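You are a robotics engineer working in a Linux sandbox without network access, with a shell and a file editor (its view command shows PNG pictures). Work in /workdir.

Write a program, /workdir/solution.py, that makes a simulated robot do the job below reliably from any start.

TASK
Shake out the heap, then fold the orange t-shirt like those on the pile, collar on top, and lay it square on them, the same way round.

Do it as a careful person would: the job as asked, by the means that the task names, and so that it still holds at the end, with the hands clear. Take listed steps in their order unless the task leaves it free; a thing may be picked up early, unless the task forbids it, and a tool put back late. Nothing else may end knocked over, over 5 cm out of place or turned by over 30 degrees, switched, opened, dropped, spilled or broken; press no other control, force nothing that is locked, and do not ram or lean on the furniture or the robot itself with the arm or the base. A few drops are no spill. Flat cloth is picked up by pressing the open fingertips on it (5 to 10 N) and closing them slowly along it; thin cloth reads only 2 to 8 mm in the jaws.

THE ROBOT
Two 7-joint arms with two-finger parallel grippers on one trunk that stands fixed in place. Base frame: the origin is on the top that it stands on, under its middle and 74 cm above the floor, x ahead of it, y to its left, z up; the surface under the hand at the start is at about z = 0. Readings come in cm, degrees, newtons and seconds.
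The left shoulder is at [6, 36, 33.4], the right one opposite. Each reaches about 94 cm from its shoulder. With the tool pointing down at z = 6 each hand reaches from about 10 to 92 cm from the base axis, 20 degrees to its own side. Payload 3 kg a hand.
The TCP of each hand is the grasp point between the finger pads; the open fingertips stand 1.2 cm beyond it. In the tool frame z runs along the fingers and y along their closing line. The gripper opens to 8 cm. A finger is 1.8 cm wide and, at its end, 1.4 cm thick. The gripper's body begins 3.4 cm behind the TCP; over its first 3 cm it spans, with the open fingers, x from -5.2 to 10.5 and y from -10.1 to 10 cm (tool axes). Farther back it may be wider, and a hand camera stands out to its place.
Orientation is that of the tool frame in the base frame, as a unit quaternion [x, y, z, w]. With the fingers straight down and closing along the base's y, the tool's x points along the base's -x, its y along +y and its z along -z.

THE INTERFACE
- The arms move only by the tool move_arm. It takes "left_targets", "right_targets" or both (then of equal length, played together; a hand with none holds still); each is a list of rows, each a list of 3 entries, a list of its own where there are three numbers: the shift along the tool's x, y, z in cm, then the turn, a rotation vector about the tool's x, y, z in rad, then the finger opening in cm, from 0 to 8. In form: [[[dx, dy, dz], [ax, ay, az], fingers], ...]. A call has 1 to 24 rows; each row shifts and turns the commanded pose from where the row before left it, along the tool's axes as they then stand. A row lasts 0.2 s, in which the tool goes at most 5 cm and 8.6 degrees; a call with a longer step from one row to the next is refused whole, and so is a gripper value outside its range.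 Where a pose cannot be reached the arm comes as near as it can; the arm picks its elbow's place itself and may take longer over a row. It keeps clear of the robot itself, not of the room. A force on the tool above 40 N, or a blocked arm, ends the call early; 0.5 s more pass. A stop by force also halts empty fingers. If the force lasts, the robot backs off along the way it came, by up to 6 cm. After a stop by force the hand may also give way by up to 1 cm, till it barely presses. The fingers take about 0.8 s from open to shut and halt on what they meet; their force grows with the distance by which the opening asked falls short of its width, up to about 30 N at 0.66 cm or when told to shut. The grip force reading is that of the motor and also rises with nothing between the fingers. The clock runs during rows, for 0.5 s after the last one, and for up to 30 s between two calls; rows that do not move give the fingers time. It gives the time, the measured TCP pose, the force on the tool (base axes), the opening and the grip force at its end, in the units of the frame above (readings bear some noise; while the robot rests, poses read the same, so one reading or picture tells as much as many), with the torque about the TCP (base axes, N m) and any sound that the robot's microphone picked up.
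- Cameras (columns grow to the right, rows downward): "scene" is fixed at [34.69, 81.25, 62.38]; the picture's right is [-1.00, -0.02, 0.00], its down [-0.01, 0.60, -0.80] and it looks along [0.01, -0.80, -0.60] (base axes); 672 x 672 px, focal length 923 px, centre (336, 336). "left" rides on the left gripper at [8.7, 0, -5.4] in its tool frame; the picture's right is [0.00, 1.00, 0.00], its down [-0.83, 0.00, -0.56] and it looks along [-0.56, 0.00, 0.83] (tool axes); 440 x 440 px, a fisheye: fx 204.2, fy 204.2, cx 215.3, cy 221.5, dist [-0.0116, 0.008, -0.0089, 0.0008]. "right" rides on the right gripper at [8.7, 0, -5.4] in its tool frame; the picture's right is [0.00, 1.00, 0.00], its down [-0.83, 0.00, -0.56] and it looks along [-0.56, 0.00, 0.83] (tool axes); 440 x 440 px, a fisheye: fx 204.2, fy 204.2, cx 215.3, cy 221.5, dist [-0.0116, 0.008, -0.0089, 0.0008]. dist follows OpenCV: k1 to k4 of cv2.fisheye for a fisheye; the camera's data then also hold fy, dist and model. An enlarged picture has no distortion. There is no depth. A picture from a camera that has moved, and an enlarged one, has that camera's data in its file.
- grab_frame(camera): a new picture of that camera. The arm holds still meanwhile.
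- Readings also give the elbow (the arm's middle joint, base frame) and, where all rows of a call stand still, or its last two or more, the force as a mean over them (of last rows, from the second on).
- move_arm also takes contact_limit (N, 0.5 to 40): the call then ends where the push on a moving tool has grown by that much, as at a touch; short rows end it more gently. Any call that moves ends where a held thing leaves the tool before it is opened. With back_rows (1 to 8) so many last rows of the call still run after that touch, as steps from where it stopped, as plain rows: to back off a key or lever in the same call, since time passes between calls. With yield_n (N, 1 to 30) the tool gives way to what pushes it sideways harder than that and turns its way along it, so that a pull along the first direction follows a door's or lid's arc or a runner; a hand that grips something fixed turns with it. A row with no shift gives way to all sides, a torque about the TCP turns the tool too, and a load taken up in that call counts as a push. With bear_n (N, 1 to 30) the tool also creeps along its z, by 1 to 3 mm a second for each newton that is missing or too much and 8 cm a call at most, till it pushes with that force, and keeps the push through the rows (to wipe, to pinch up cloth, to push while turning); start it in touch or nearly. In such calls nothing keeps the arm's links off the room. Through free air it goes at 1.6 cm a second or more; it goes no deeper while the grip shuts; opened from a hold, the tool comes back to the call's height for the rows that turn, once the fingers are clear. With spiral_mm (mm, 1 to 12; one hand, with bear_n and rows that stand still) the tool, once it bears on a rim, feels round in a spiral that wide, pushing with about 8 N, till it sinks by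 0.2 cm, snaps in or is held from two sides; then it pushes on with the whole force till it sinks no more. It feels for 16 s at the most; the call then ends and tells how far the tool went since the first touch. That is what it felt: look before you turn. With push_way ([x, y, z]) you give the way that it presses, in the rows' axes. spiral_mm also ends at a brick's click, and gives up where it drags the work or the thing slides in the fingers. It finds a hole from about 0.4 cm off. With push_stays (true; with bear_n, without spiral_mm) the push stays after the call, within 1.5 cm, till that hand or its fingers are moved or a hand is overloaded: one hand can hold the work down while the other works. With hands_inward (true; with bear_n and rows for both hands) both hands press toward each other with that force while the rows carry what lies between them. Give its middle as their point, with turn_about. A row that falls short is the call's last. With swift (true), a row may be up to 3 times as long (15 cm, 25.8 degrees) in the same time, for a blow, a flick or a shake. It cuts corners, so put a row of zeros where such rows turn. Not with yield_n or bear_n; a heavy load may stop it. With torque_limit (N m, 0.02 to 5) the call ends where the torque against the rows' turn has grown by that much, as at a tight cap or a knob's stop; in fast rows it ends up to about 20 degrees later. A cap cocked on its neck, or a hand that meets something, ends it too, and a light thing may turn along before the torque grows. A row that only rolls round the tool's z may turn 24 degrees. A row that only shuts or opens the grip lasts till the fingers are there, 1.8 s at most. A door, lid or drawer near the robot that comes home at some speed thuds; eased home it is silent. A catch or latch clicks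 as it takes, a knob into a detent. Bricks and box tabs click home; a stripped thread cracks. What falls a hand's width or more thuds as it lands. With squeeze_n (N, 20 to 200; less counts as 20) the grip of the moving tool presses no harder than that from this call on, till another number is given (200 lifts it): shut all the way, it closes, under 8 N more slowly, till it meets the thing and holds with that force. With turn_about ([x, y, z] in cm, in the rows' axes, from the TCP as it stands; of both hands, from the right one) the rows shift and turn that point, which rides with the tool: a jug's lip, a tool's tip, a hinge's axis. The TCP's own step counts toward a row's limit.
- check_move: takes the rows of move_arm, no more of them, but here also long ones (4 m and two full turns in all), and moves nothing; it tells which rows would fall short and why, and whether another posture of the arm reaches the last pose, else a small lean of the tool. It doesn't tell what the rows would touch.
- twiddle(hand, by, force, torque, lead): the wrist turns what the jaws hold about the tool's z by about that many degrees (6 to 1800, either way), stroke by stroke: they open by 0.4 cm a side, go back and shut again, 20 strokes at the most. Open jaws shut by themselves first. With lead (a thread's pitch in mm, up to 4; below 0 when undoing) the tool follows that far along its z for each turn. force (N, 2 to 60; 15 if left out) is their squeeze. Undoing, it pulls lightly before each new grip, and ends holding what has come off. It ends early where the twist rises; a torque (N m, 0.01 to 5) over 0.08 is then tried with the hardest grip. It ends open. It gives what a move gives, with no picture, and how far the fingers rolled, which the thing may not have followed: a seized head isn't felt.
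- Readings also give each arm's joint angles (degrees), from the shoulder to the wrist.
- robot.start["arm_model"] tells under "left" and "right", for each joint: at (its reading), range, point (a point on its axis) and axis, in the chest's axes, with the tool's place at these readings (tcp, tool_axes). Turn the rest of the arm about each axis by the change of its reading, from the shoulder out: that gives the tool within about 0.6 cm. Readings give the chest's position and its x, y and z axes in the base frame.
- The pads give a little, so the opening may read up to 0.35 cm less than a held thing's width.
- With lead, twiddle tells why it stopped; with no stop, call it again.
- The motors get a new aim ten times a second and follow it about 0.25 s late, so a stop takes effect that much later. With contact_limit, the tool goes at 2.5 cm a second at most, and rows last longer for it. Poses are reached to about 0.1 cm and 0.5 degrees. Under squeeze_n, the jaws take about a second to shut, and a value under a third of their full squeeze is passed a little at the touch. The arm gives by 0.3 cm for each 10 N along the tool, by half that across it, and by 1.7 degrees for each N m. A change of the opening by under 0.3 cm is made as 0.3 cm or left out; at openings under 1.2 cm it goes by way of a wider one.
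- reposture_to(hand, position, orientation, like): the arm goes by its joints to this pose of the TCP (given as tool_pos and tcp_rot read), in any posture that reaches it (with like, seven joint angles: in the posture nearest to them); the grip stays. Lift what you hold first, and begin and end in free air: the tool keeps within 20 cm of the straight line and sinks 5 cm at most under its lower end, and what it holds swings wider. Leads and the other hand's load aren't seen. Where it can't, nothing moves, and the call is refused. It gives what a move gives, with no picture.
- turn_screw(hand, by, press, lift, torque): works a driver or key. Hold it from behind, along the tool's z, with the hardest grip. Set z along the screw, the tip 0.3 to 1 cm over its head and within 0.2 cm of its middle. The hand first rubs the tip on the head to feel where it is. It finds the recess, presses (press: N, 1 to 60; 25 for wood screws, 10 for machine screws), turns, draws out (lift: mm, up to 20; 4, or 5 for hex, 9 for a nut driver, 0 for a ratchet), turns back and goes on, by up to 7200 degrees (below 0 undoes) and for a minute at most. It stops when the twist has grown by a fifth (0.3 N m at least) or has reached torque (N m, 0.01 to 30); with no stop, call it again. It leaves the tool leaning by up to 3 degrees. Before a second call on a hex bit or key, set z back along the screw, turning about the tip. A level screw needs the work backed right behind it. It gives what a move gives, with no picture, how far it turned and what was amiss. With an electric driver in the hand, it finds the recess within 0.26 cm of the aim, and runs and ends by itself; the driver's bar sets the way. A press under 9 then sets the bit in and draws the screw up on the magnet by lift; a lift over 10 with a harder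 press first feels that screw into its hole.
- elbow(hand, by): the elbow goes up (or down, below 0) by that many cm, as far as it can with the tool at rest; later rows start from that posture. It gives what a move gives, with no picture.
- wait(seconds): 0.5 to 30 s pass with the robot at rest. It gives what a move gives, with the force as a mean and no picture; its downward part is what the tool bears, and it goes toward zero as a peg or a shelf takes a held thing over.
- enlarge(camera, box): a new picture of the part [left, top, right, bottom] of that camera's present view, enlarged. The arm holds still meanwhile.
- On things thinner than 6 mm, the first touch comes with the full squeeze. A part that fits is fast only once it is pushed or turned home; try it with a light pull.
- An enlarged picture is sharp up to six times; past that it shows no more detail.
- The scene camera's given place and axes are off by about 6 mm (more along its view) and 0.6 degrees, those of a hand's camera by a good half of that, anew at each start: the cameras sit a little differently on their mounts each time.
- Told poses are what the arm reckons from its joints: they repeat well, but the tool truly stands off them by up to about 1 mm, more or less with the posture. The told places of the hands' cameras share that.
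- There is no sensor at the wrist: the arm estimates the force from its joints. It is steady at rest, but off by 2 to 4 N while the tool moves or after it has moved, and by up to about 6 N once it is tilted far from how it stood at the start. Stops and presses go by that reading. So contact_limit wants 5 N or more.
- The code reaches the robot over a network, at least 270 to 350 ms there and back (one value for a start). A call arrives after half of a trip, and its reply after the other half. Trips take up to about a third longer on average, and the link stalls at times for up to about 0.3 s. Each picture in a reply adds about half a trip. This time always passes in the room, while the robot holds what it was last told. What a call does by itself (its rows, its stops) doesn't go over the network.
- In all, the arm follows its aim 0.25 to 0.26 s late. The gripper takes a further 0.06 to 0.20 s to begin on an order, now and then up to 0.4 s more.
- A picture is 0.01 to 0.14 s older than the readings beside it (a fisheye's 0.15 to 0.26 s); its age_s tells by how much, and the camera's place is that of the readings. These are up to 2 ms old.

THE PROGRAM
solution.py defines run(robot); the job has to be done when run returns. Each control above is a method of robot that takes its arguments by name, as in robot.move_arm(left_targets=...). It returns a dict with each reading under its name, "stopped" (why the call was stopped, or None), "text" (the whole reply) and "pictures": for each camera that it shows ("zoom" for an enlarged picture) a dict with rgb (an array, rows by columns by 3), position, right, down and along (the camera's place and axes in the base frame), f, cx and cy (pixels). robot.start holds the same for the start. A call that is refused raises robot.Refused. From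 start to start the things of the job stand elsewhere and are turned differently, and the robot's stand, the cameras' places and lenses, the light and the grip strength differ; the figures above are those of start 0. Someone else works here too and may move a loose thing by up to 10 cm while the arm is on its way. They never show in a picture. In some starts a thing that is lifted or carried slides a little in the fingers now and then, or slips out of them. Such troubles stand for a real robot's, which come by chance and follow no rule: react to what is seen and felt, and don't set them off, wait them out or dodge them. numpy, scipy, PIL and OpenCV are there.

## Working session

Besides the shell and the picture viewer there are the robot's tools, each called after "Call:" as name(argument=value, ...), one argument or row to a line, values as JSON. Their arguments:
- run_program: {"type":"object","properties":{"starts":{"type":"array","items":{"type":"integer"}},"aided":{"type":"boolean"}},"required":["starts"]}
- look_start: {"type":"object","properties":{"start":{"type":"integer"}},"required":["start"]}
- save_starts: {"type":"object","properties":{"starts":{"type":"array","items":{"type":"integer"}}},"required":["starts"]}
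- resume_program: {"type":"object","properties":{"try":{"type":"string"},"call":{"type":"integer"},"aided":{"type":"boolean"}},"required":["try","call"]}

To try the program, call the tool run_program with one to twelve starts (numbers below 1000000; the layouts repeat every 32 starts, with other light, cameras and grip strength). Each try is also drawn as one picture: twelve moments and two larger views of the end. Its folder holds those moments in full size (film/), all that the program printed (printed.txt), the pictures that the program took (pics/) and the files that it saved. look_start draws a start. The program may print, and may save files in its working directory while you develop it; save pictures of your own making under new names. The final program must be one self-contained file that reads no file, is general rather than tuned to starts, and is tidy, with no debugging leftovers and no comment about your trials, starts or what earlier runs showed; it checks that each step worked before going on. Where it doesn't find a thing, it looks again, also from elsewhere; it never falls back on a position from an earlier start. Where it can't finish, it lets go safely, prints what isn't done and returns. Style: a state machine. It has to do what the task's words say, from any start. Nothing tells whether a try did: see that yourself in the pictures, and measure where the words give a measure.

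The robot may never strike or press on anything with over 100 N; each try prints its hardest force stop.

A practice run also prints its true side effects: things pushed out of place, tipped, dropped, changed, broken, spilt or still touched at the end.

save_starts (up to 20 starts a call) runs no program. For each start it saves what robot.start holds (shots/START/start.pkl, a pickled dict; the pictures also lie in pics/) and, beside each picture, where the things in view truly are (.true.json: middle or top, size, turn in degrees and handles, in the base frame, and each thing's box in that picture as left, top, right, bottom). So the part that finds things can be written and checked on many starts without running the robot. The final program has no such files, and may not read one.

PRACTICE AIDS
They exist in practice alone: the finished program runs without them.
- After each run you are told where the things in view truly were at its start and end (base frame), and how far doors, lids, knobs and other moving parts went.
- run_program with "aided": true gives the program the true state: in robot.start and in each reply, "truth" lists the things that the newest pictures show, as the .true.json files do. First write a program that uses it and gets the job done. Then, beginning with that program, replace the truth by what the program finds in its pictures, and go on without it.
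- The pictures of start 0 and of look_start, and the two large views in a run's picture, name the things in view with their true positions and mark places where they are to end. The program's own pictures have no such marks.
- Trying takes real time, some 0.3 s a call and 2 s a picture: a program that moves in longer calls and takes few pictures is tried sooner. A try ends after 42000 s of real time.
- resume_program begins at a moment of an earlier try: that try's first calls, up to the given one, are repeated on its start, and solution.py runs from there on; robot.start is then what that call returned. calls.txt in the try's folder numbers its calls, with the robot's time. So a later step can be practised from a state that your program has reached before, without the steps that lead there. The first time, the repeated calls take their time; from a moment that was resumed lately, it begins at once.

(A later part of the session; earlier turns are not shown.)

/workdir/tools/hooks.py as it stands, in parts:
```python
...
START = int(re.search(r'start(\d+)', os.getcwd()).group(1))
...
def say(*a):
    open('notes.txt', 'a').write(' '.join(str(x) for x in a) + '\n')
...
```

```bash
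cd /workdir; cat src/b_vision.py
```

```text
# ---------------------------------------------------------------- seeing

def project(camera, points):
    """Pixel columns and rows of base-frame points; far outside where they can't be seen."""
    rays = np.asarray(points, float) - camera["position"]
    x, y, z = (rays @ np.asarray(camera[axis]) for axis in ("right", "down", "along"))
    if camera.get("model") == "fisheye":
        radius = np.hypot(x, y) + 1e-9
        angle = np.arctan2(radius, z)
        bent = angle * np.polyval([*camera["dist"][::-1], 1.0], angle ** 2) / radius
        u, v, unseen = camera["f"] * bent * x, camera["fy"] * bent * y, angle > 1.05
    else:
        depth = np.maximum(z, 1e-6)
        u, v, unseen = camera["f"] * x / depth, camera["f"] * y / depth, z <= 0
    return np.where(unseen, -1e3, u + camera["cx"]), np.where(unseen, -1e3, v + camera["cy"])


class PlanView:
    """A picture redrawn as seen from straight above, true for things at one height.

    Rows run along x, columns along y. Colours are judged against the bare table's.
    """
    SCALE = 6.0

    def __init__(self, picture, height, box, table_colour=None):
        x0, x1, y0, y1 = box
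        self.origin = vec(x0, y0)
        self.xs = np.arange(x0, x1, 1 / self.SCALE)
        self.ys = np.arange(y0, y1, 1 / self.SCALE)
        x, y = np.meshgrid(self.xs, self.ys, indexing="ij")
        u, v = project(picture, np.stack([x, y, np.full_like(x, height)], -1))
        rows, columns = picture["rgb"].shape[:2]
        self.seen = (u >= 0) & (v >= 0) & (u <= columns - 1) & (v <= rows - 1)
        self.rgb = cv2.remap(np.ascontiguousarray(picture["rgb"]), u.astype("f4"), v.astype("f4"),
                             cv2.INTER_LINEAR, borderMode=cv2.BORDER_REPLICATE)
        smooth = cv2.GaussianBlur(self.rgb.astype("f4"), (0, 0), 1.0) + 2
        self.table_colour = np.median(smooth[self.seen], 0) if table_colour is None else table_colour
        self.red, self.green, self.blue = np.moveaxis(np.log(smooth / self.table_colour), -1, 0)

    def orange(self):
        return self.seen & (self.red - self.green > 0.42)

    def yellow(self):
        return self.seen & (self.green - self.blue > 0.55) & (self.red - self.green < 0.42)

    def teal(self):
        return self.seen & (self.green - (self.red + self.blue) / 2 > 0.085) & (self.red < self.green - 0.06)

    def places(self, mask):
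        return self.origin + np.argwhere(mask) / self.SCALE

    def pixels(self, places):
        return (np.asarray(places) - self.origin) * self.SCALE

    def blobs(self, mask, least_area):
        """The connected patches of a mask, largest first, without holes or specks."""
        disc = cv2.getStructuringElement(cv2.MORPH_ELLIPSE, (3, 3))
        mask = cv2.morphologyEx(mask.astype("u1"), cv2.MORPH_OPEN, disc)
        mask = cv2.morphologyEx(mask, cv2.MORPH_CLOSE, disc, iterations=2)
        contours, _ = cv2.findContours(mask, cv2.RETR_EXTERNAL, cv2.CHAIN_APPROX_NONE)
        shapes = [Shape(self, contour) for contour in contours
                  if cv2.contourArea(contour) > least_area * self.SCALE ** 2]
        return sorted(shapes, key=lambda shape: -shape.area)


class Shape:
    """A patch in a plan view, with its outline running anticlockwise in even steps."""
    STEP = 0.25

    def __init__(self, view, contour):
        self.view = view
        self.mask = cv2.drawContours(np.zeros(view.seen.shape, "u1"), [contour], 0, 1, -1) > 0
        self.points = view.places(self.mask)
        self.area = len(self.points) / view.SCALE ** 2
        self.centre = self.points.mean(0)
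        line = view.origin + contour[:, 0, ::-1] / view.SCALE
        if cv2.contourArea(line.astype("f4"), oriented=True) < 0:
            line = line[::-1]
        line = ndimage.gaussian_filter1d(line, 1.5, axis=0, mode="wrap")
        line = np.vstack([line, line[:1]])
        run = np.r_[0, np.cumsum(np.linalg.norm(np.diff(line, axis=0), axis=1))]
        even = np.arange(0, run[-1], self.STEP)
        self.outline = np.stack([np.interp(even, run, line[:, k]) for k in (0, 1)], 1)
        inside, outside = ndimage.distance_transform_edt(self.mask), ndimage.distance_transform_edt(~self.mask)
        self.depths = (inside - outside - np.where(self.mask, 0.5, -0.5)) / view.SCALE

    def depth(self, places):
        """How far inside the outline the places lie (below 0: outside)."""
        pixels = self.view.pixels(places)
        return ndimage.map_coordinates(self.depths, np.atleast_2d(pixels).T, order=1, mode="nearest")

    def along(self, distance):
        """For each outline point, the point that far on along the outline."""
        return np.roll(self.outline, -round(distance / self.STEP), axis=0)

    def turning(self, reach):
        """How sharply the outline bends at each point, judged over that reach; convex is above 0."""
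        before, after = self.outline - self.along(-reach), self.along(reach) - self.outline
        cross = before[:, 0] * after[:, 1] - before[:, 1] * after[:, 0]
        return np.degrees(np.arctan2(cross, (before * after).sum(1)))

    def corners(self, reach=3.0, least_turn=45.0):
        """Indices of the outline's convex corners."""
        turning = self.turning(reach)
        peak = ndimage.maximum_filter1d(turning, 2 * round(reach / self.STEP) + 1, mode="wrap")
        return np.flatnonzero((turning >= peak) & (turning > least_turn))

    def inward(self, corner, reach=6.0):
        """The way from a corner into the cloth behind it."""
        return unit(self.points[np.linalg.norm(self.points - corner, axis=1) < reach].mean(0) - corner)

    def farthest(self, way):
        return self.outline[np.argmax(self.outline @ way)]


@dataclass
class Box:
    """A folded shirt's footprint; forward points to its collar."""
    centre: np.ndarray
    forward: np.ndarray
    length: float
    width: float

    def place(self, ahead, aside):
        return self.centre + ahead * self.forward + aside * left_of(self.forward)

    def local(self, places):
        return (np.asarray(places)[..., :2] - self.centre) @ np.stack([self.forward, left_of(self.forward)], 1)

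    def excess(self, places):
        """How far the farthest of these places lies outside the box."""
        return float(np.max(np.abs(self.local(places)) - vec(self.length, self.width) / 2))

    def covers(self, place):
        return self.excess(place) < 0

    def corners(self):
        return np.array([self.place(a * self.length / 2, b * self.width / 2) for a in (1, -1) for b in (1, -1)])


def box_around(shape, forward):
    """The box round a folded shirt, squared up with its two long sides."""
    forward = unit(forward)
    for _ in range(3):
        axes = np.stack([forward, left_of(forward)], 1)
        ahead, aside = ((shape.outline - shape.centre) @ axes).T
        middle = np.abs(ahead - (ahead.max() + ahead.min()) / 2) < 0.33 * np.ptp(ahead)
        sides = [np.polyfit(ahead[middle & half], aside[middle & half], 1) for half in (aside > 0, aside < 0)]
        (slope_left, left), (slope_right, right) = sides
        forward = unit(forward + (slope_left + slope_right) / 2 * left_of(forward))
    core = np.abs(aside - (left + right) / 2) < 0.4 * (left - right)
    front, back = ahead.max(), np.median(ahead[core & (ahead < 0)])
    centre = shape.centre + axes @ [(front + back) / 2, (left + right) / 2]
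    return Box(centre, axes[:, 0], front - back, left - right)


def find_pile(view):
    """The top shirt of the pile. Its collar is at the end where the shoulders cut the corners off."""
    shapes = view.blobs(view.teal(), 250)
    if not shapes:
        return None
    shape = shapes[0]
    _, (a, b), angle = cv2.minAreaRect(shape.outline.astype("f4"))
    axis = heading(angle if a > b else angle + 90)
    ahead = shape.points @ axis
    if np.sum(ahead > ahead.max() - 1.5) > np.sum(ahead < ahead.min() + 1.5):
        axis = -axis
    box = box_around(shape, axis)
    return box if shape.area > 0.85 * box.length * box.width else None


def table_end(view, axis, way):
    """Where the blue top gives way to wall or floor, going along a base axis (way: 1 or -1)."""
    things = ndimage.binary_dilation(view.orange() | view.teal() | (view.green < -0.9), iterations=4)
    pallor = np.ma.array(2 * (view.red - view.blue) + view.green, mask=things | ~view.seen)
    profile = np.ma.median(pallor, axis=1 - axis).filled(np.nan)[::way]
    places = (view.xs, view.ys)[axis][::way]
    step = np.nan_to_num(profile[10:] - profile[:-10])
    if step.max() < 0.35:
        return None
    first = np.argmax(step > 0.35)
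    near = profile[first:first + 22]
    return float(places[first + np.argmax(near > (near[0] + np.nanmedian(near[-6:])) / 2)])


@dataclass
class Hem:
    """A straight, square end as wide as the shirt. up points from it into the shirt."""
    middle: np.ndarray
    up: np.ndarray
    width: float
    error: float = 0.0
    length: float = SHIRT_LENGTH    # of the cloth from there to the collar


def find_hems(shape):
    """The outline's ends that look like the hem, best first."""
    outline, hems = shape.outline, []
    corners = shape.corners(3.0, 40)
    for i in corners:
        for j in corners:
            edge = np.roll(outline, -i, axis=0)[:(j - i) % len(outline) + 1]
            if not 24 < np.linalg.norm(edge[-1] - edge[0]) < 35 or len(edge) * Shape.STEP > 40:
                continue
            core = edge[10:-10]
            way = np.linalg.svd(core - core.mean(0), full_matrices=False)[2][0]
            way = way * np.sign(way @ (edge[-1] - edge[0]))
            axes = np.stack([way, left_of(way)], 1)
            steps = np.arange(10, 30)
            first, second = ((outline[k % len(outline)] - core.mean(0)) @ axes for k in (i - steps, j + steps))
            if min(first[-1, 1], second[-1, 1]) < 5.0:
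                continue
            low, high = np.median(first[:, 0]), np.median(second[:, 0])
            ends = [core.mean(0) + side * way for side in (low, high)]
            error = (np.abs((core - core.mean(0)) @ axes[:, 1]).max() + np.ptp(first[:, 0]) / 2
                     + np.ptp(second[:, 0]) / 2 + abs(high - low - 2 * SHIRT_HALF_WIDTH) / 2
                     + np.maximum(-shape.depth(ends) - 0.8, 0).sum())
            hems.append(Hem((ends[0] + ends[1]) / 2, axes[:, 1], high - low, error))
    return sorted(hems, key=lambda hem: hem.error)


@dataclass
class Spread:
    """The shirt lying straight: the middle between its collar's points, and the way to its hem."""
    top: np.ndarray
    down: np.ndarray
    length: float = SHIRT_LENGTH
    collar_shows: bool = False

    def place(self, down, aside):
        return self.top + np.multiply.outer(down, self.down) + np.multiply.outer(aside, left_of(self.down))

    def local(self, places):
        return ((np.asarray(places) - self.top) @ np.stack([self.down, left_of(self.down)], 1)).T


def find_collar(shape, down):
    """The middle between the collar's two points: a shallow notch at the top end, between sloping shoulders."""
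    hull = cv2.convexHull(shape.outline.astype("f4"))[:, 0].astype(float)
    notches = []
    for a, b in zip(hull, np.roll(hull, -1, axis=0)):
        middle, inward = (a + b) / 2, left_of(unit(b - a))
        notch = -shape.depth(middle)[0]
        shoulders = -shape.depth([middle + 8 * way * unit(b - a) for way in (1, -1)])
        if 6.5 < np.linalg.norm(b - a) < 11.5 and inward @ down > 0.9 and 0.25 < notch < 1.8 and shoulders.min() > 0.7:
            notches.append((notch, middle))
    return max(notches, key=lambda found: found[0])[1] if notches else None


def fit_spread(shape, guess, offset=0.0):
    """Finds the collar, and aims the middle line from there between the sides at the far end.

    offset tells how far the middle between the sides lies to the left of the shirt's own middle.
    """
    collar = find_collar(shape, guess.down)
    down, aside = guess.local(shape.points)
    top = collar
    if collar is None:
        top = guess.place(down.min(), 0 if guess.collar_shows else aside[down < down.min() + 3].mean())
    lower = np.abs(down - down.max() + 6.5) < 3
    end = guess.place(down[lower].mean(), aside[lower].mean() - offset)
    spread = Spread(top, unit(end - top), collar_shows=guess.collar_shows or collar is not None)
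    down, aside = spread.local(shape.outline)
    return replace(spread, length=float(np.median(down[down > down.max() - 3])))


def find_sun(shape):
    """The middle of the print's yellow sun, if the shirt shows its front."""
    points = shape.view.places(shape.view.yellow() & ndimage.binary_erosion(shape.mask, iterations=4))
    return np.median(points, 0) if len(points) > 1.5 * PlanView.SCALE ** 2 else None


def far_ends(shape):
    """The two points of the outline that lie farthest apart, the left one first."""
    hull = cv2.convexHull(shape.outline.astype("f4"))[:, 0].astype(float)
    apart = np.linalg.norm(hull[:, None] - hull[None], axis=2)
    ends = hull[list(np.unravel_index(apart.argmax(), apart.shape))]
    return ends[np.argsort(-ends[:, 1])]


def next_ends(shape):
    """For a shirt that was laid out askew: the corner that hung lowest, and the held end farther from it."""
    turning = shape.turning(3.0)
    lowest = shape.outline[np.argmax(0.08 * turning + shape.outline[:, 0])]
    held = max((shape.farthest(vec(-0.8, side)) for side in (1, -1)), key=lambda end: np.linalg.norm(end - lowest))
    return np.array(sorted([lowest, held], key=lambda end: -end[1]))


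def flaps(shape):
    """Sharp corners that stand out of the outline, as cuffs do, best first.

    Each comes with the way along its straighter edge and the way from that edge into the cloth.
    """
    sharpness = np.minimum(shape.turning(2.0), shape.turning(4.0))
    found = []
    for index in shape.corners(2.0, 35):
        corner = shape.outline[index]
        edges = []
        for way in (1, -1):
            run = shape.outline[(index + way * np.arange(2, 28)) % len(shape.outline)]
            along = unit(run[-1] - run[0])
            edges.append((np.abs((run - run[0]) @ left_of(along)).max(), along, way * left_of(along)))
        _, along, inward = min(edges, key=lambda edge: edge[0])
        found.append((sharpness[index] + 3 * np.linalg.norm(corner - shape.centre), corner, along, inward))
    return [flap[1:] for flap in sorted(found, key=lambda flap: -flap[0])]
```

```bash
cd /workdir; cat tools/build.py; cat tools/x_var.py; cat tools/hooks.py; ls; ls runs 2>/dev/null | tail -15
```

```text
import glob,sys
# build.py final | build.py "dict(stop=[..],resume=('013_start0',24))" [extra.py]
src=''.join(open(f).read() for f in sorted(glob.glob('/workdir/src/[a-z]_*.py')))
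if sys.argv[1]!='final':
    src+=open('/workdir/tools/hooks.py').read().replace('__CFG__',sys.argv[1])
    for f in sys.argv[2:]: src+=open(f).read()
open('/workdir/solution.py','w').write(src);compile(src,'s','exec');print(len(src.split('\n')),'lines')
RELAY_HIDDEN = START in (386, 391, 406)
LOOSE = START in (384, 387, 391, 393, 398, 413)
say('variant relay', RELAY_HIDDEN, 'loose', LOOSE)
def setup(job, spy):
    inner = job.stack
    def stack():
        if LOOSE and not job.troubles: BALLS_APART[21, 21] -= 5
        try: return inner()
        finally: BALLS_APART[21, 21] = 11.4
    job.stack = stack


# ======== dev hooks
import pickle, os, re, sys, time, copy
np.set_printoptions(precision=1, suppress=True, linewidth=200)
CFG = __CFG__
START = int(re.search(r'start(\d+)', os.getcwd()).group(1))
class Spy:
    def __init__(s, robot, n):
        s.r = robot; s.start = robot.start; s.Refused = robot.Refused; s.n = n; s.pics = []; s.tag = ''; s.t = 0; s.truth = None
    def __getattr__(s, name):
        def call(**kw):
            s.n += 1
            r = getattr(s.r, name)(**kw)
            s.t = r.get('time_s', s.t)
            for k, p in r.get('pictures', {}).items():
                s.truth = r.get('truth'); s.pics.append(dict(p, tag=s.tag, truth=s.truth, call=s.n, cam=kw.get('camera'), zoom=k == 'zoom'))
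            if 'left_tool_pos' in r:
                extra = [k for k in r if 'short' in k or 'reach' in k or 'clear' in k or 'sound' in k or 'heard' in k]
                f = lambda v: ','.join('%.1f' % x for x in v)
                A = getattr(s, 'arms', None)
                open('log.txt', 'a').write(f"{s.n} {s.tag} {name} t={s.t} n={len(kw.get('left_targets') or kw.get('right_targets') or [])} " + ' '.join(
                    f"{h[0].upper()}({f(r[h+'_tool_pos'])}) g{r[h+'_finger_gap']} F({f(r[h+'_contact_force'])}) J({','.join('%.0f'%x for x in r[h+'_joint angles'])})" for h in HANDS)
                    + f" {r['stopped'] or ''} {[(k, r[k]) for k in extra] or ''}\n")
            return r
        return call
def say(*a):
    open('notes.txt', 'a').write(' '.join(str(x) for x in a) + '\n')
def shirt_truth(spy):
    for t in spy.truth or []:
        if t['name'].startswith('orange'): return t
class Stop(Exception): pass
def run(robot):
    res = CFG.get('resume')
    if res:
        d = pickle.load(open(f'/workdir/runs/{res[0]}/state{res[1]}.pkl', 'rb'))
        spy = Spy(robot, res[1]); now = robot.start; spy.start = d.pop('start'); job = Job(spy)
        first = d.pop('state'); job.arms.readings = d.pop('readings'); job.arms.aims = d.pop('aims'); job.room.__dict__.update(d.pop('room')); job.__dict__.update(thaw(d))
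        job.room.pile = thaw(job.room.pile); job.arms.aims = thaw(job.arms.aims); first = CFG.get('first', first)
    else:
        spy = Spy(robot, 0); job = Job(spy); first = None
    t0 = time.time(); trail = []
    def wrap(name):
        inner = getattr(job, name)
        def state():
            spy.tag = name
            d = {k: freeze(v) for k, v in job.__dict__.items() if k not in ('arms', 'room') and not callable(v)}
            d.update(start=spy.start, state=name, readings=job.arms.readings, aims=freeze(job.arms.aims), room=freeze(job.room.__dict__))
            pickle.dump(d, open(f'state{spy.n}.pkl', 'wb'))
            trail.append(f'{name}@{spy.n}')
            say('==', name, 'call', spy.n, 't', spy.t, 'real %.0f' % (time.time() - t0))
            if name in CFG.get('stop', ()) or sum(t.startswith(name + '@') for t in trail) > CFG.get('limit', {}).get(name, 99) or time.time() - t0 > CFG.get('real', 1e9): raise Stop
            try: return inner()
            except Trouble as e: say('   TROUBLE', e); raise
            finally:
                pickle.dump(spy.pics, open('pics.pkl', 'wb'))
                for k in ('ends', 'hem', 'spread', 'packet'):
                    if getattr(job, k, None) is not None and repr(getattr(job, k)) != seen.get(k): seen[k] = repr(getattr(job, k)); say('  ', k, re.sub(r'(\.\d\d)\d+', r'\1', seen[k]).replace('array', '').replace('np.float64', ''))
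                t = shirt_truth(spy)
                if name == 'inspect_sides': say('   over', [np.array(job.overhangs(h)).ravel() for h in HANDS])
                if name in ('inspect_packet', 'check') and job.packet: say('   excess %.1f' % job.packet.excess(job.shirt.outline), 'off', job.room.pile.local(job.packet.centre), 'turn %.1f' % (bearing(job.packet.forward) - bearing(job.room.pile.forward)), 'pile %.1f %.1f' % (job.room.pile.length, job.room.pile.width), 'sun', (lambda p: p is not None and job.packet.local(p) - [job.packet.length / 2, 0])(find_sun(job.shirt)))
                if t and name in job.LOOKING_STATES: say('   open', t['lies_open'], 'top', t['top_z'], 'neck', t.get('neck'))
        setattr(job, name, state)
    seen = {}
    for name in STATES: wrap(name)
    if 'setup' in globals(): setup(job, spy)
    try: job.run(first) if first else job.run()
    except Stop: pass
    print(' '.join(trail), 't', spy.t, 'real %.0f' % (time.time() - t0))
def freeze(v):
    if isinstance(v, dict): return {k: freeze(x) for k, x in v.items()}
    if type(v).__name__ == 'PlanView': return ('obj', 'PlanView', dict(origin=v.origin))
    if type(v).__name__ == 'Shape': return ('obj', 'Shape', freeze({k: (x.astype('f4') if k == 'depths' else x) for k, x in v.__dict__.items() if k not in ('mask',)}))
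    if type(v).__name__ in ( 'Box', 'Aim', 'Hem', 'Spread'): return ('obj', type(v).__name__, freeze(v.__dict__))
    if isinstance(v, list): return [freeze(x) for x in v]
    return v
def thaw(v):
    if isinstance(v, dict): return {k: thaw(x) for k, x in v.items()}
    if isinstance(v, list): return [thaw(x) for x in v]
    if isinstance(v, tuple) and len(v) == 3 and isinstance(v[0], str) and v[0] == 'obj':
        o = object.__new__(globals()[v[1]]); o.__dict__.update(thaw(v[2])); return o
    return v
STATES = ['survey', 'inspect', 'hang', 'shake_open', 'spread_out', 'inspect_sides', 'fold_side', 'draw_in', 'fold_hem', 'inspect_packet', 'stack', 'check', 'recover', 'give_up']
pics
runs
shots
solution.py
src
src_v1
src_v2
src_v3
src_v4
src_v5
src_v6
start0
tools
viz
026_start400
026_start406
026_start413
027_start416
027_start417
027_start419
027_start420
027_start424
027_start425
027_start426
027_start428
027_start433
027_start435
027_start437
027_start445
```

```bash
cd /workdir; cat > tools/x_var.py <<'E'
_V = {448:(0,0,0,0),450:(1,0,1,1),451:(0,1,1,0),452:(1,1,0,1),455:(0,0,1,1),457:(0,0,0,1),458:(1,0,1,0),460:(0,1,0,1),462:(1,0,0,0),467:(0,1,1,1),470:(1,1,1,0),477:(1,0,1,1)}.get(START,(0,0,0,0))
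STRETCH, HANG_SWIVEL, COMB, COMB_SIDE = (0.4, 1.0)[_V[0]], (0, 90)[_V[1]], (0, 3)[_V[2]], (0, 3.5)[_V[3]]
say('variant', STRETCH, HANG_SWIVEL, COMB, COMB_SIDE)
E
cp -r src src_v7; python3 tools/build.py "dict(stop=[],limit={'hang':1,'recover':4,'shake_open':3,'stack':2,'fold_side':6},real=5700)" tools/x_var.py
```

```text
1441 lines
```

Call:
run_program(
  starts=[448,450,451,452,455,457,458,460,462,467,470,477],
  aided=true,
)

```text
start 448: the program ran to its end; ended at 269 s after 108 calls; force stops 0; side effects: none; picture: runs/028_start448/film.png
truly, at the start (base frame, cm): orange t-shirt middle [42.1, 31.9, 3.2], its own corners (two of the hem, then the upper outer ends) [[34.2, 28.2, 0.2], [40.9, 31.9, 0.1], [49.0, 23.4, 0.1], [34.6, 37.6, 0.1]], the middle of its top edge [51.4, 31.3, 0.2], 21% lying open
truly, at the end (base frame, cm): orange t-shirt middle [30.3, -36.3, 5.9], its own corners (two of the hem, then the upper outer ends) [[39.1, -30.7, 4.7], [39.9, -37.9, 4.5], [31.9, -39.8, 6.2], [28.5, -32.6, 5.3]], the middle of its top edge [41.1, -33.5, 4.3], 22% lying open; folded teal t-shirt middle [34.3, -35.6, 3.1], turned -80.0 degrees; folded white t-shirt middle [34.3, -34.7, 1.0], turned -82.0 degrees; yellow peg middle [30.5, -60.5, 0.8], turned -10.0 degrees; flowerpot middle [43.0, -64.5, 4.5], turned -180.0 degrees
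stack: a pinch caught too little cloth
survey@0 inspect@6 hang@10 inspect@20 shake_open@24 inspect@33 spread_out@36 inspect_sides@46 fold_side@50 inspect_sides@58 fold_side@61 inspect_sides@68 fold_hem@71 inspect_packet@78 stack@87 check@95 stack@98 recover@102 check@105 hang@108 t 267.8 real 4924

start 450: the program ran to its end; ended at 239 s after 97 calls; force stops 0; side effects: none; picture: runs/028_start450/film.png
truly, at the start (base frame, cm): orange t-shirt middle [39.1, 34.7, 3.2], its own corners (two of the hem, then the upper outer ends) [[30.4, 36.1, 0.2], [38.0, 35.4, 0.1], [40.0, 23.8, 0.1], [36.1, 43.6, 0.1]], the middle of its top edge [46.4, 29.0, 0.2], 21% lying open
truly, at the end (base frame, cm): orange t-shirt middle [38.0, -38.8, 5.7], its own corners (two of the hem, then the upper outer ends) [[40.4, -32.8, 4.3], [46.9, -40.9, 4.6], [42.0, -38.8, 5.7], [39.5, -32.4, 5.6]], the middle of its top edge [50.0, -33.0, 4.1], 29% lying open; folded teal t-shirt middle [39.4, -37.8, 3.1], turned -66.0 degrees; folded white t-shirt middle [39.1, -37.6, 1.0], turned -69.0 degrees; flowerpot middle [43.0, -64.5, 4.5], turned 180.0 degrees
survey@0 inspect@6 hang@10 inspect@20 shake_open@23 inspect@32 spread_out@36 inspect_sides@46 fold_side@50 inspect_sides@59 fold_side@62 inspect_sides@69 fold_hem@72 inspect_packet@79 stack@85 check@93 hang@97 t 237.4 real 4522

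start 451: the program ran to its end; ended at 246 s after 99 calls; force stops 0; side effects: none; picture: runs/028_start451/film.png
truly, at the start (base frame, cm): orange t-shirt middle [50.8, 26.2, 3.2], its own corners (two of the hem, then the upper outer ends) [[42.8, 22.7, 0.2], [49.6, 26.2, 0.1], [57.5, 17.4, 0.1], [43.6, 32.1, 0.1]], the middle of its top edge [60.1, 25.3, 0.2], 21% lying open; folded teal t-shirt middle [52.4, -36.4, 3.1], turned -103.0 degrees; folded white t-shirt middle [52.3, -36.3, 1.0], turned -105.0 degrees
truly, at the end (base frame, cm): orange t-shirt middle [47.9, -35.6, 5.9], its own corners (two of the hem, then the upper outer ends) [[58.8, -34.5, 4.6], [55.9, -40.6, 4.7], [46.9, -38.4, 5.4], [48.4, -31.2, 5.8]], the middle of its top edge [58.3, -37.8, 4.3], 23% lying open; folded teal t-shirt middle [52.4, -36.4, 3.1], turned -103.0 degrees; folded white t-shirt middle [52.3, -36.3, 1.0], turned -105.0 degrees; flowerpot middle [53.0, -64.5, 4.5], turned 180.0 degrees
survey@0 inspect@6 hang@10 inspect@19 shake_open@23 inspect@32 spread_out@35 inspect_sides@45 fold_side@49 inspect_sides@58 fold_side@61 inspect_sides@68 fold_hem@72 inspect_packet@79 stack@87 check@95 hang@99 t 245.2 real 4604

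start 452: the program ran to its end; ended at 270 s after 108 calls; force stops 0; side effects: none; picture: runs/028_start452/film.png
truly, at the start (base frame, cm): orange t-shirt middle [48.4, 32.6, 3.2], its own corners (two of the hem, then the upper outer ends) [[39.8, 30.9, 0.2], [47.2, 32.9, 0.1], [53.1, 22.7, 0.1], [42.5, 39.9, 0.1]], the middle of its top edge [57.3, 29.9, 0.2], 20% lying open
truly, at the end (base frame, cm): orange t-shirt middle [39.9, -36.9, 5.9], its own corners (two of the hem, then the upper outer ends) [[48.0, -35.6, 4.6], [45.3, -43.0, 4.6], [42.2, -39.8, 5.4], [44.5, -32.0, 6.3]], the middle of its top edge [51.8, -38.8, 4.3], 26% lying open; folded teal t-shirt middle [42.1, -37.2, 3.1], turned -100.0 degrees; folded white t-shirt middle [41.9, -37.2, 1.0], turned -103.0 degrees; flowerpot middle [48.0, -59.5, 4.5], turned -180.0 degrees; yellow peg middle [35.5, -55.5, 0.8], turned -10.0 degrees
The shirt lies folded on the pile.
survey@0 inspect@6 hang@9 inspect@19 shake_open@23 inspect@32 shake_open@35 inspect@44 spread_out@47 inspect_sides@57 fold_side@62 inspect_sides@70 fold_side@73 inspect_sides@80 fold_hem@83 inspect_packet@91 stack@96 check@104 t 269.2 real 4816

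start 455: the program ran to its end; ended at 251 s after 96 calls; force stops 0; side effects: none; picture: runs/028_start455/film.png
truly, at the start (base frame, cm): orange t-shirt middle [44.8, 46.2, 3.2], its own corners (two of the hem, then the upper outer ends) [[36.1, 45.4, 0.2], [43.7, 46.6, 0.1], [48.4, 35.8, 0.1], [39.7, 54.0, 0.1]], the middle of its top edge [53.4, 42.5, 0.2], 21% lying open
truly, at the end (base frame, cm): orange t-shirt middle [40.4, -33.5, 5.7], its own corners (two of the hem, then the upper outer ends) [[49.4, -30.5, 4.4], [46.6, -41.7, 4.6], [43.2, -33.4, 4.7], [42.3, -38.5, 6.4]], the middle of its top edge [52.7, -36.4, 4.3], 28% lying open; folded teal t-shirt middle [42.3, -34.1, 3.1], turned -104.0 degrees; folded white t-shirt middle [42.2, -33.9, 1.0], turned -106.0 degrees; flowerpot middle [43.0, -54.5, 4.5], turned -180.0 degrees; yellow peg middle [30.5, -50.5, 0.8], turned -10.0 degrees
The shirt lies folded on the pile.
survey@0 inspect@5 hang@8 inspect@17 shake_open@21 inspect@30 spread_out@33 inspect_sides@43 fold_side@48 inspect_sides@57 fold_side@62 inspect_sides@69 fold_hem@72 inspect_packet@79 stack@84 check@92 t 250.1 real 4486

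start 457: the program ran to its end; ended at 283 s after 119 calls; force stops 0; side effects: none; picture: runs/028_start457/film.png
truly, at the start (base frame, cm): orange t-shirt middle [30.5, 31.9, 3.2], its own corners (two of the hem, then the upper outer ends) [[22.9, 27.6, 0.2], [29.3, 31.8, 0.1], [38.0, 23.9, 0.1], [22.6, 37.0, 0.1]], the middle of its top edge [39.8, 32.0, 0.2], 21% lying open
truly, at the end (base frame, cm): orange t-shirt middle [27.8, -42.6, 5.8], its own corners (two of the hem, then the upper outer ends) [[31.5, -37.8, 4.6], [38.8, -49.2, 5.1], [32.3, -43.4, 5.6], [26.1, -37.0, 5.6]], the middle of its top edge [37.2, -34.0, 4.3], 29% lying open; folded teal t-shirt middle [30.8, -42.1, 3.1], turned -70.0 degrees; folded white t-shirt middle [30.6, -41.7, 1.0], turned -72.0 degrees; flowerpot middle [33.0, -64.5, 4.5], turned 180.0 degrees; yellow peg middle [20.5, -60.5, 0.8], turned -10.0 degrees
survey@0 inspect@6 hang@9 inspect@19 shake_open@23 inspect@32 spread_out@35 inspect_sides@45 fold_side@50 inspect_sides@59 fold_side@63 inspect_sides@74 draw_in@80 inspect_sides@88 fold_hem@93 inspect_packet@100 stack@108 check@116 hang@119 t 281.4 real 4620

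start 458: the program ran to its end; ended at 268 s after 108 calls; force stops 0; side effects: none; picture: runs/028_start458/film.png
truly, at the start (base frame, cm): orange t-shirt middle [31.2, 38.5, 3.2], its own corners (two of the hem, then the upper outer ends) [[22.8, 35.8, 0.2], [29.9, 38.6, 0.1], [37.0, 29.2, 0.1], [24.5, 45.0, 0.1]], the middle of its top edge [40.3, 36.8, 0.2], 20% lying open
truly, at the end (base frame, cm): orange t-shirt middle [30.8, -38.0, 5.8], its own corners (two of the hem, then the upper outer ends) [[37.0, -33.8, 4.9], [38.6, -38.6, 4.8], [35.9, -42.7, 6.4], [31.4, -32.2, 6.2]], the middle of its top edge [42.2, -34.6, 4.3], 25% lying open; folded teal t-shirt middle [33.1, -36.6, 3.1], turned -71.0 degrees; folded white t-shirt middle [32.9, -36.0, 1.0], turned -74.0 degrees; flowerpot middle [38.0, -59.5, 4.5], turned 180.0 degrees; yellow peg middle [25.5, -55.5, 0.8], turned -10.0 degrees
The shirt lies folded on the pile.
survey@0 inspect@6 hang@10 inspect@20 shake_open@24 inspect@33 spread_out@37 inspect_sides@47 fold_side@51 inspect_sides@60 fold_side@63 inspect_sides@70 draw_in@73 inspect_sides@80 fold_hem@83 inspect_packet@90 stack@96 check@104 t 267.2 real 4772

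start 460: the program ran to its end; ended at 219 s after 94 calls; force stops 0; side effects: none; picture: runs/028_start460/film.png
truly, at the start (base frame, cm): orange t-shirt middle [48.2, 23.1, 3.2], its own corners (two of the hem, then the upper outer ends) [[39.7, 25.1, 0.2], [47.2, 23.8, 0.1], [48.4, 12.1, 0.1], [45.9, 32.1, 0.1]], the middle of its top edge [55.2, 16.9, 0.2], 21% lying open
truly, at the end (base frame, cm): orange t-shirt middle [42.9, -47.9, 6.2], its own corners (two of the hem, then the upper outer ends) [[50.5, -45.8, 4.3], [51.2, -50.6, 4.4], [42.8, -50.7, 5.6], [45.7, -44.8, 6.0]], the middle of its top edge [51.9, -47.0, 4.3], 20% lying open; folded teal t-shirt middle [46.9, -46.6, 3.1], turned -83.0 degrees; folded white t-shirt middle [47.0, -45.8, 1.0], turned -86.0 degrees; flowerpot middle [53.0, -64.5, 4.5], turned 180.0 degrees; yellow peg middle [40.5, -60.5, 0.8], turned -10.0 degrees; pink peg middle [41.0, -67.5, 0.8], turned 10.0 degrees
survey@0 inspect@6 hang@9 inspect@19 shake_open@22 inspect@31 spread_out@35 inspect_sides@45 fold_side@49 inspect_sides@57 fold_side@60 inspect_sides@67 fold_hem@70 inspect_packet@77 stack@83 check@91 hang@94 t 217.2 real 4206

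start 462: the program ran to its end; ended at 221 s after 96 calls; force stops 0; side effects: none; picture: runs/028_start462/film.png
truly, at the start (base frame, cm): orange t-shirt middle [52.2, 40.0, 3.2], its own corners (two of the hem, then the upper outer ends) [[43.6, 38.2, 0.2], [51.0, 40.2, 0.1], [57.0, 30.1, 0.1], [46.3, 47.2, 0.1]], the middle of its top edge [61.1, 37.3, 0.2], 21% lying open
truly, at the end (base frame, cm): orange t-shirt middle [39.0, -28.1, 5.9], its own corners (two of the hem, then the upper outer ends) [[48.6, -28.5, 4.4], [42.9, -32.8, 4.3], [41.1, -26.9, 4.8], [43.6, -27.4, 5.7]], the middle of its top edge [49.1, -35.2, 4.3], 27% lying open; folded teal t-shirt middle [41.0, -29.4, 3.1], turned -122.0 degrees; folded white t-shirt middle [40.9, -28.6, 1.0], turned -124.0 degrees; flowerpot middle [53.0, -54.5, 4.5], turned 180.0 degrees; yellow peg middle [40.5, -50.5, 0.8], turned -10.0 degrees
The shirt lies folded on the pile.
survey@0 inspect@6 hang@10 inspect@19 shake_open@23 inspect@32 spread_out@35 inspect_sides@46 fold_side@51 inspect_sides@58 fold_side@61 inspect_sides@68 fold_hem@71 inspect_packet@78 stack@84 check@93 t 220.0 real 4019

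start 467: the program ran to its end; ended at 225 s after 92 calls; force stops 0; side effects: none; picture: runs/028_start467/film.png
truly, at the start (base frame, cm): orange t-shirt middle [42.6, 32.5, 3.2], its own corners (two of the hem, then the upper outer ends) [[34.2, 30.1, 0.2], [41.4, 32.7, 0.1], [48.1, 23.0, 0.1], [36.1, 39.2, 0.1]], the middle of its top edge [51.7, 30.5, 0.2], 21% lying open
truly, at the end (base frame, cm): orange t-shirt middle [43.4, -40.1, 5.9], its own corners (two of the hem, then the upper outer ends) [[49.1, -35.1, 5.1], [49.6, -46.1, 4.8], [46.3, -47.2, 5.3], [48.1, -41.4, 5.0]], the middle of its top edge [56.0, -38.3, 4.4], 28% lying open; folded teal t-shirt middle [45.7, -39.9, 3.1], turned -81.0 degrees; folded white t-shirt middle [45.7, -39.0, 1.0], turned -83.0 degrees; flowerpot middle [43.0, -64.5, 4.5], turned -180.0 degrees
The shirt lies folded on the pile.
survey@0 inspect@5 hang@8 inspect@18 shake_open@22 inspect@31 spread_out@34 inspect_sides@44 fold_side@48 inspect_sides@56 fold_side@59 inspect_sides@66 fold_hem@69 inspect_packet@76 stack@81 check@89 t 223.4 real 4246

start 470: the program ran to its end; ended at 226 s after 96 calls; force stops 0; side effects: none; picture: runs/028_start470/film.png
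truly, at the start (base frame, cm): orange t-shirt middle [47.1, 34.4, 3.2], its own corners (two of the hem, then the upper outer ends) [[39.9, 29.4, 0.2], [45.9, 34.2, 0.1], [55.3, 27.1, 0.1], [38.8, 38.7, 0.1]], the middle of its top edge [56.3, 35.3, 0.2], 21% lying open
truly, at the end (base frame, cm): orange t-shirt middle [51.8, -40.2, 5.9], its own corners (two of the hem, then the upper outer ends) [[58.1, -36.5, 4.4], [60.3, -43.6, 4.6], [55.0, -44.3, 6.6], [53.2, -35.1, 5.6]], the middle of its top edge [63.3, -37.2, 4.3], 24% lying open; folded teal t-shirt middle [55.2, -39.3, 3.1], turned -83.0 degrees; folded white t-shirt middle [55.2, -38.6, 1.0], turned -85.0 degrees; flowerpot middle [53.0, -64.5, 4.5], turned -180.0 degrees
The shirt lies folded on the pile.
survey@0 inspect@6 hang@10 inspect@20 shake_open@25 inspect@34 spread_out@37 inspect_sides@47 fold_side@51 inspect_sides@59 fold_side@62 inspect_sides@69 fold_hem@72 inspect_packet@79 stack@85 check@93 t 225.0 real 4228

start 477: the program ran to its end; ended at 384 s after 162 calls; force stops 0; side effects: child tee is still touched; picture: runs/028_start477/film.png
truly, at the start (base frame, cm): orange t-shirt middle [28.1, 33.0, 3.2], its own corners (two of the hem, then the upper outer ends) [[19.4, 32.9, 0.2], [27.0, 33.5, 0.1], [30.9, 22.4, 0.1], [23.7, 41.3, 0.1]], the middle of its top edge [36.3, 28.7, 0.2], 21% lying open
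truly, at the end (base frame, cm): orange t-shirt middle [23.7, -1.3, 1.2], its own corners (two of the hem, then the upper outer ends) [[35.4, 4.5, 2.6], [34.8, 2.9, 3.4], [21.2, -8.9, 3.9], [19.8, 2.0, 1.7]], the middle of its top edge [7.7, -3.9, 0.2], 37% lying open; folded white t-shirt middle [33.0, -42.7, 1.0], turned -102.0 degrees; folded teal t-shirt middle [33.2, -42.5, 3.1], turned -99.0 degrees
draw_in: a pinch caught too little cloth
draw_in: a pinch caught too little cloth
fold_hem: a pinch caught too little cloth
fold_hem: a pinch caught too little cloth
fold_hem: a pinch caught too little cloth
survey@0 inspect@6 hang@9 inspect@19 shake_open@22 inspect@31 spread_out@35 inspect_sides@45 spread_out@49 inspect_sides@60 fold_side@65 inspect_sides@75 fold_side@78 inspect_sides@85 fold_side@88 inspect_sides@95 fold_side@98 inspect_sides@105 draw_in@108 recover@112 inspect_sides@115 draw_in@118 recover@122 inspect_sides@125 draw_in@128 inspect_sides@135 fold_hem@138 recover@142 inspect_sides@145 fold_hem@148 recover@152 inspect_sides@155 fold_hem@158 recover@162 t 383.9 real 5377
```

```bash
cd /workdir; for s in 448 450 451 452 455 457 458 460 462 467 470 477; do echo "--- $s $(grep variant runs/028_start$s/notes.txt)"; grep -A4 -E '== (inspect_packet|check)' runs/028_start$s/notes.txt | grep -E 'packet Box|excess|open' | sed -E 's/centre=.*forward=\([^)]*\), //' | tr '\n' ' '; echo; done; python3 tools/final.py 028 s=13 per=4
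```

```text
--- 448 variant 0.4 0 0 0
   packet Box(length=(20.81), width=(16.61))    excess 0.6 off [-5.  40.1] turn 166.9 pile 21.1 17.1 sun False    open 0.23 top 5.6 neck [11.6, 1.3, 0.2]    packet Box(length=(21.28), width=(16.19))    excess 1.0 off [-2.6  0.4] turn -0.4 pile 21.1 17.1 sun [-11.8   0.7]    open 0.24 top 9.1 neck [41.3, -33.5, 4.3]    packet Box(length=(20.11), width=(15.55))    excess 1.1 off [-2.3  0.1] turn 1.4 pile 21.1 17.1 sun [-11.4   0.5]    open 0.22 top 9.5 neck [41.1, -33.5, 4.3] 
--- 450 variant 1.0 0 3 3.5
   packet Box(length=(23.09), width=(17.80))    excess 0.9 off [ 2.4 41.6] turn 151.8 pile 21.7 17.7 sun False    open 0.29 top 4.4 neck [12.6, 0.4, 0.2]    packet Box(length=(24.55), width=(17.75))    excess 0.7 off [ 0.1 -0.5] turn -5.9 pile 21.7 17.7 sun [-12.4   0.2]    open 0.29 top 8.0 neck [50.0, -33.0, 4.1] 
--- 451 variant 0.4 90 3 0
   packet Box(length=(20.60), width=(16.48))    excess 0.3 off [-30.2  32.8] turn -168.5 pile 21.0 17.1 sun False    open 0.22 top 4.8 neck [20.3, 1.8, 0.2]    packet Box(length=(19.90), width=(16.17))    excess 0.6 off [-3.  -0.1] turn -1.7 pile 21.0 17.1 sun [-11.6   0.8]    open 0.23 top 8.8 neck [58.3, -37.8, 4.3] 
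--- 452 variant 1.0 90 0 3.5
   packet Box(length=(22.41), width=(16.79))    excess 0.4 off [-19.7  35.9] turn 187.5 pile 21.5 17.4 sun False    open 0.26 top 6.5 neck [17.2, 2.0, 0.2]    packet Box(length=(22.42), width=(17.29))    excess 0.5 off [-0.2 -0.2] turn -5.1 pile 21.5 17.4 sun [-12.7   0.9]    open 0.26 top 9.0 neck [51.8, -38.8, 4.3] 
--- 455 variant 0.4 0 3 3.5
   packet Box(length=(22.06), width=(17.21))    excess 0.5 off [-27.8  34.1] turn 190.0 pile 21.3 17.3 sun False    open 0.26 top 4.6 neck [11.7, 5.0, 0.2]    packet Box(length=(22.96), width=(17.51))    excess 0.5 off [-0.3  0.4] turn -1.2 pile 21.3 17.3 sun [-12.6   0.2]    open 0.28 top 8.1 neck [52.7, -36.4, 4.3] 
--- 457 variant 0.4 0 0 3.5
   packet Box(length=(22.27), width=(17.37))    excess 0.8 off [ 6.3 43.1] turn -200.3 pile 21.4 17.4 sun False    open 0.26 top 6.3 neck [10.8, -0.2, 0.2]    packet Box(length=(24.08), width=(18.26))    excess 1.4 off [-0.7  0.6] turn 1.8 pile 21.4 17.4 sun [-13.4   2.1]    open 0.29 top 9.3 neck [37.2, -34.0, 4.3] 
--- 458 variant 1.0 0 3 0
   packet Box(length=(21.33), width=(16.31))    excess 0.3 off [ 1.6 41.7] turn -199.6 pile 21.3 17.3 sun False    open 0.25 top 5.6 neck [10.3, 1.8, 0.2]    packet Box(length=(22.22), width=(16.54))    excess 0.4 off [-0.9 -0.2] turn -3.5 pile 21.3 17.3 sun [-12.7  -0.1]    open 0.25 top 8.2 neck [42.2, -34.6, 4.3] 
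--- 460 variant 0.4 90 0 3.5
   packet Box(length=(21.64), width=(16.78))    excess 0.9 off [-9.3 49.9] turn 169.1 pile 21.0 17.2 sun False    open 0.24 top 6.3 neck [20.4, 0.3, 0.2]    packet Box(length=(19.00), width=(15.53))    excess 1.0 off [-2.8 -0.6] turn -4.9 pile 21.0 17.2 sun [-10.8   0.2]    open 0.2 top 9.4 neck [51.9, -47.0, 4.3] 
--- 462 variant 1.0 0 0 0
   packet Box(length=(21.35), width=(17.92))    excess 0.3 off [-30.   28.9] turn -149.2 pile 21.1 17.2 sun False    open 0.27 top 4.6 neck [19.6, 11.5, 0.2]    packet Box(length=(21.69), width=(17.43))    excess 0.6 off [-0.6 -0.1] turn -4.7 pile 21.1 17.2 sun [-11.9   0.6]    open 0.27 top 9.1 neck [49.1, -35.2, 4.3] 
--- 467 variant 0.4 90 3 3.5
   packet Box(length=(22.70), width=(18.66))    excess 0.3 off [-14.6  40.8] turn -187.9 pile 21.5 17.6 sun False    open 0.28 top 6.3 neck [12.5, -2.9, 0.2]    packet Box(length=(23.36), width=(17.94))    excess 0.5 off [-0.5  0.6] turn -5.1 pile 21.5 17.6 sun [-12.6   0.7]    open 0.28 top 8.1 neck [56.0, -38.3, 4.4] 
--- 470 variant 1.0 90 3 0
   packet Box(length=(22.24), width=(16.99))    excess 0.9 off [-18.8  42.9] turn -187.9 pile 21.6 17.6 sun False    open 0.25 top 5.5 neck [19.9, -0.1, 0.2]    packet Box(length=(22.95), width=(16.61))    excess 0.6 off [-1.5 -0.2] turn 1.9 pile 21.6 17.6 sun [-13.3   0.6]    open 0.24 top 8.6 neck [63.3, -37.2, 4.3] 
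--- 477 variant 1.0 0 3 3.5

(1248, 1560, 3)
```

View /workdir/viz/a.png

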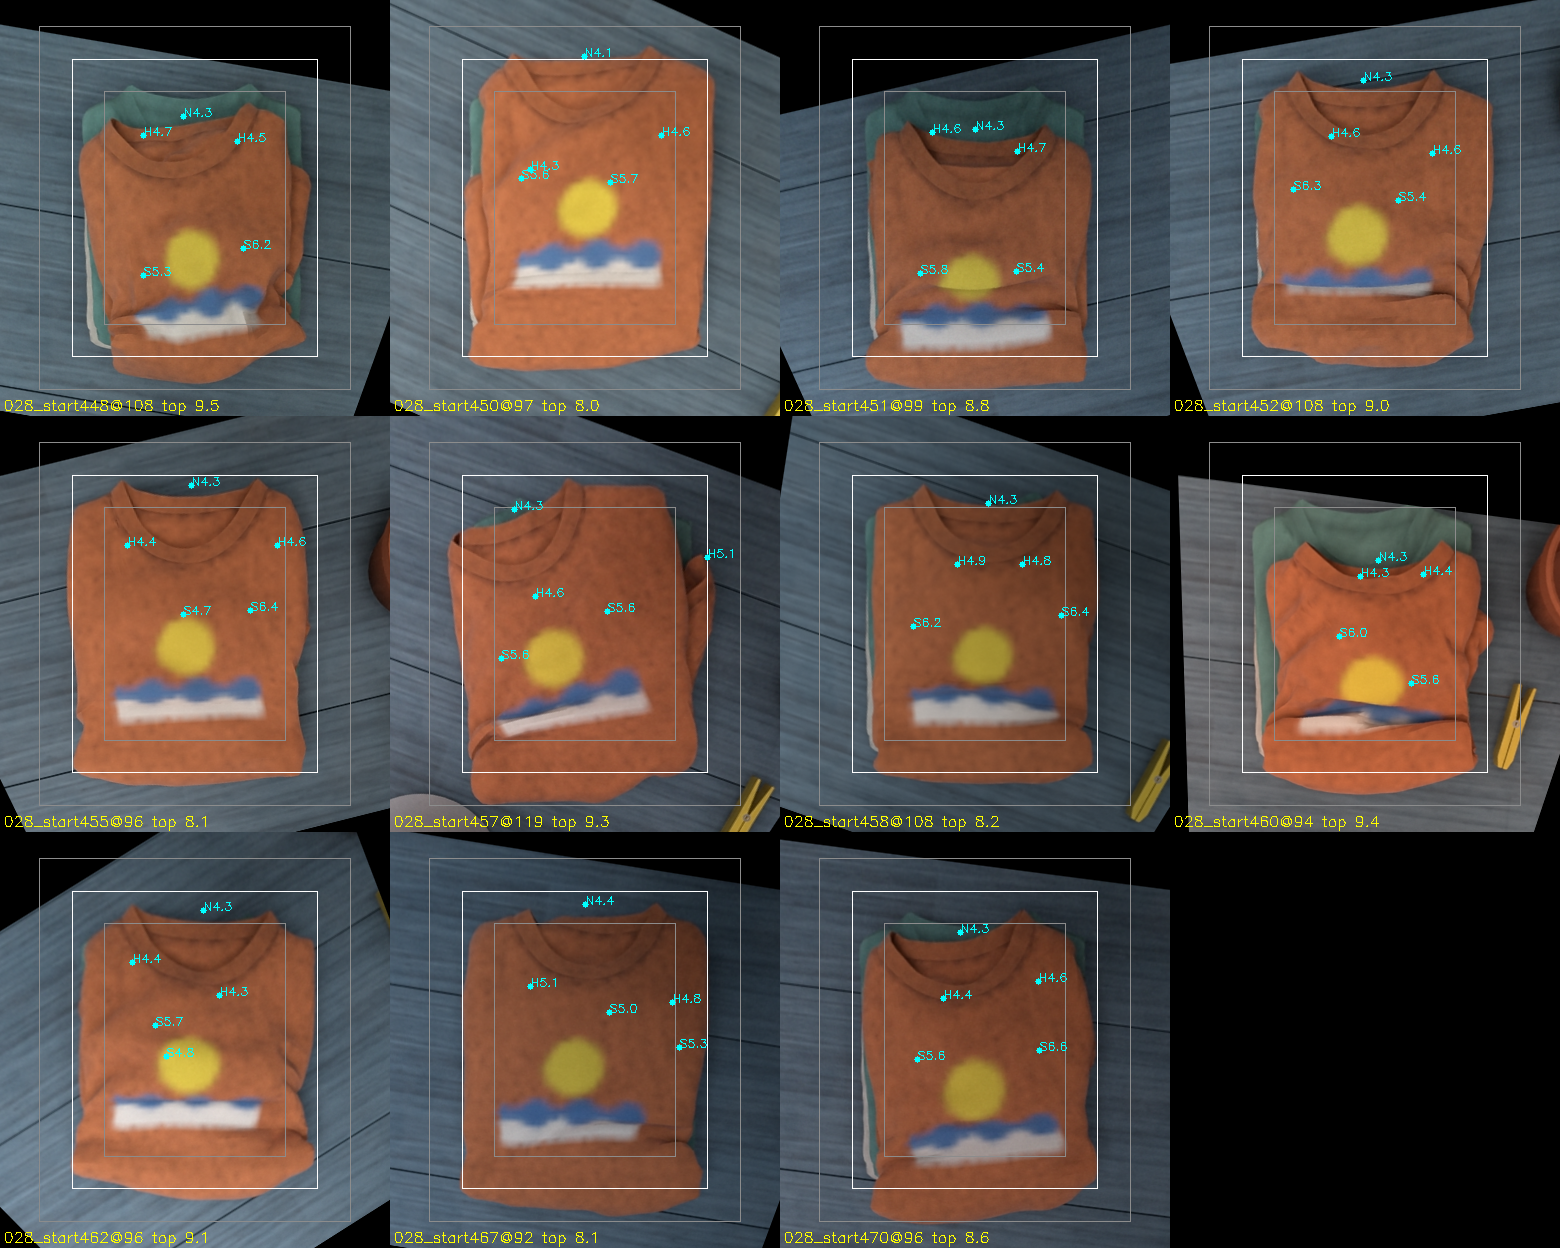

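```bash
cd /workdir; python3 tools/rows.py 028 448 450 451 452 455 457 s=6 box=4,68,-27,29 tags=inspect_sides,inspect_packet per=5 grid=0; cp viz/a.png viz/b.png; python3 tools/rows.py 028 458 460 462 467 470  s=6 box=4,68,-27,29 tags=inspect_sides,inspect_packet per=5 grid=0
```

```text
(2304, 1680, 3)
(1920, 1680, 3)
```

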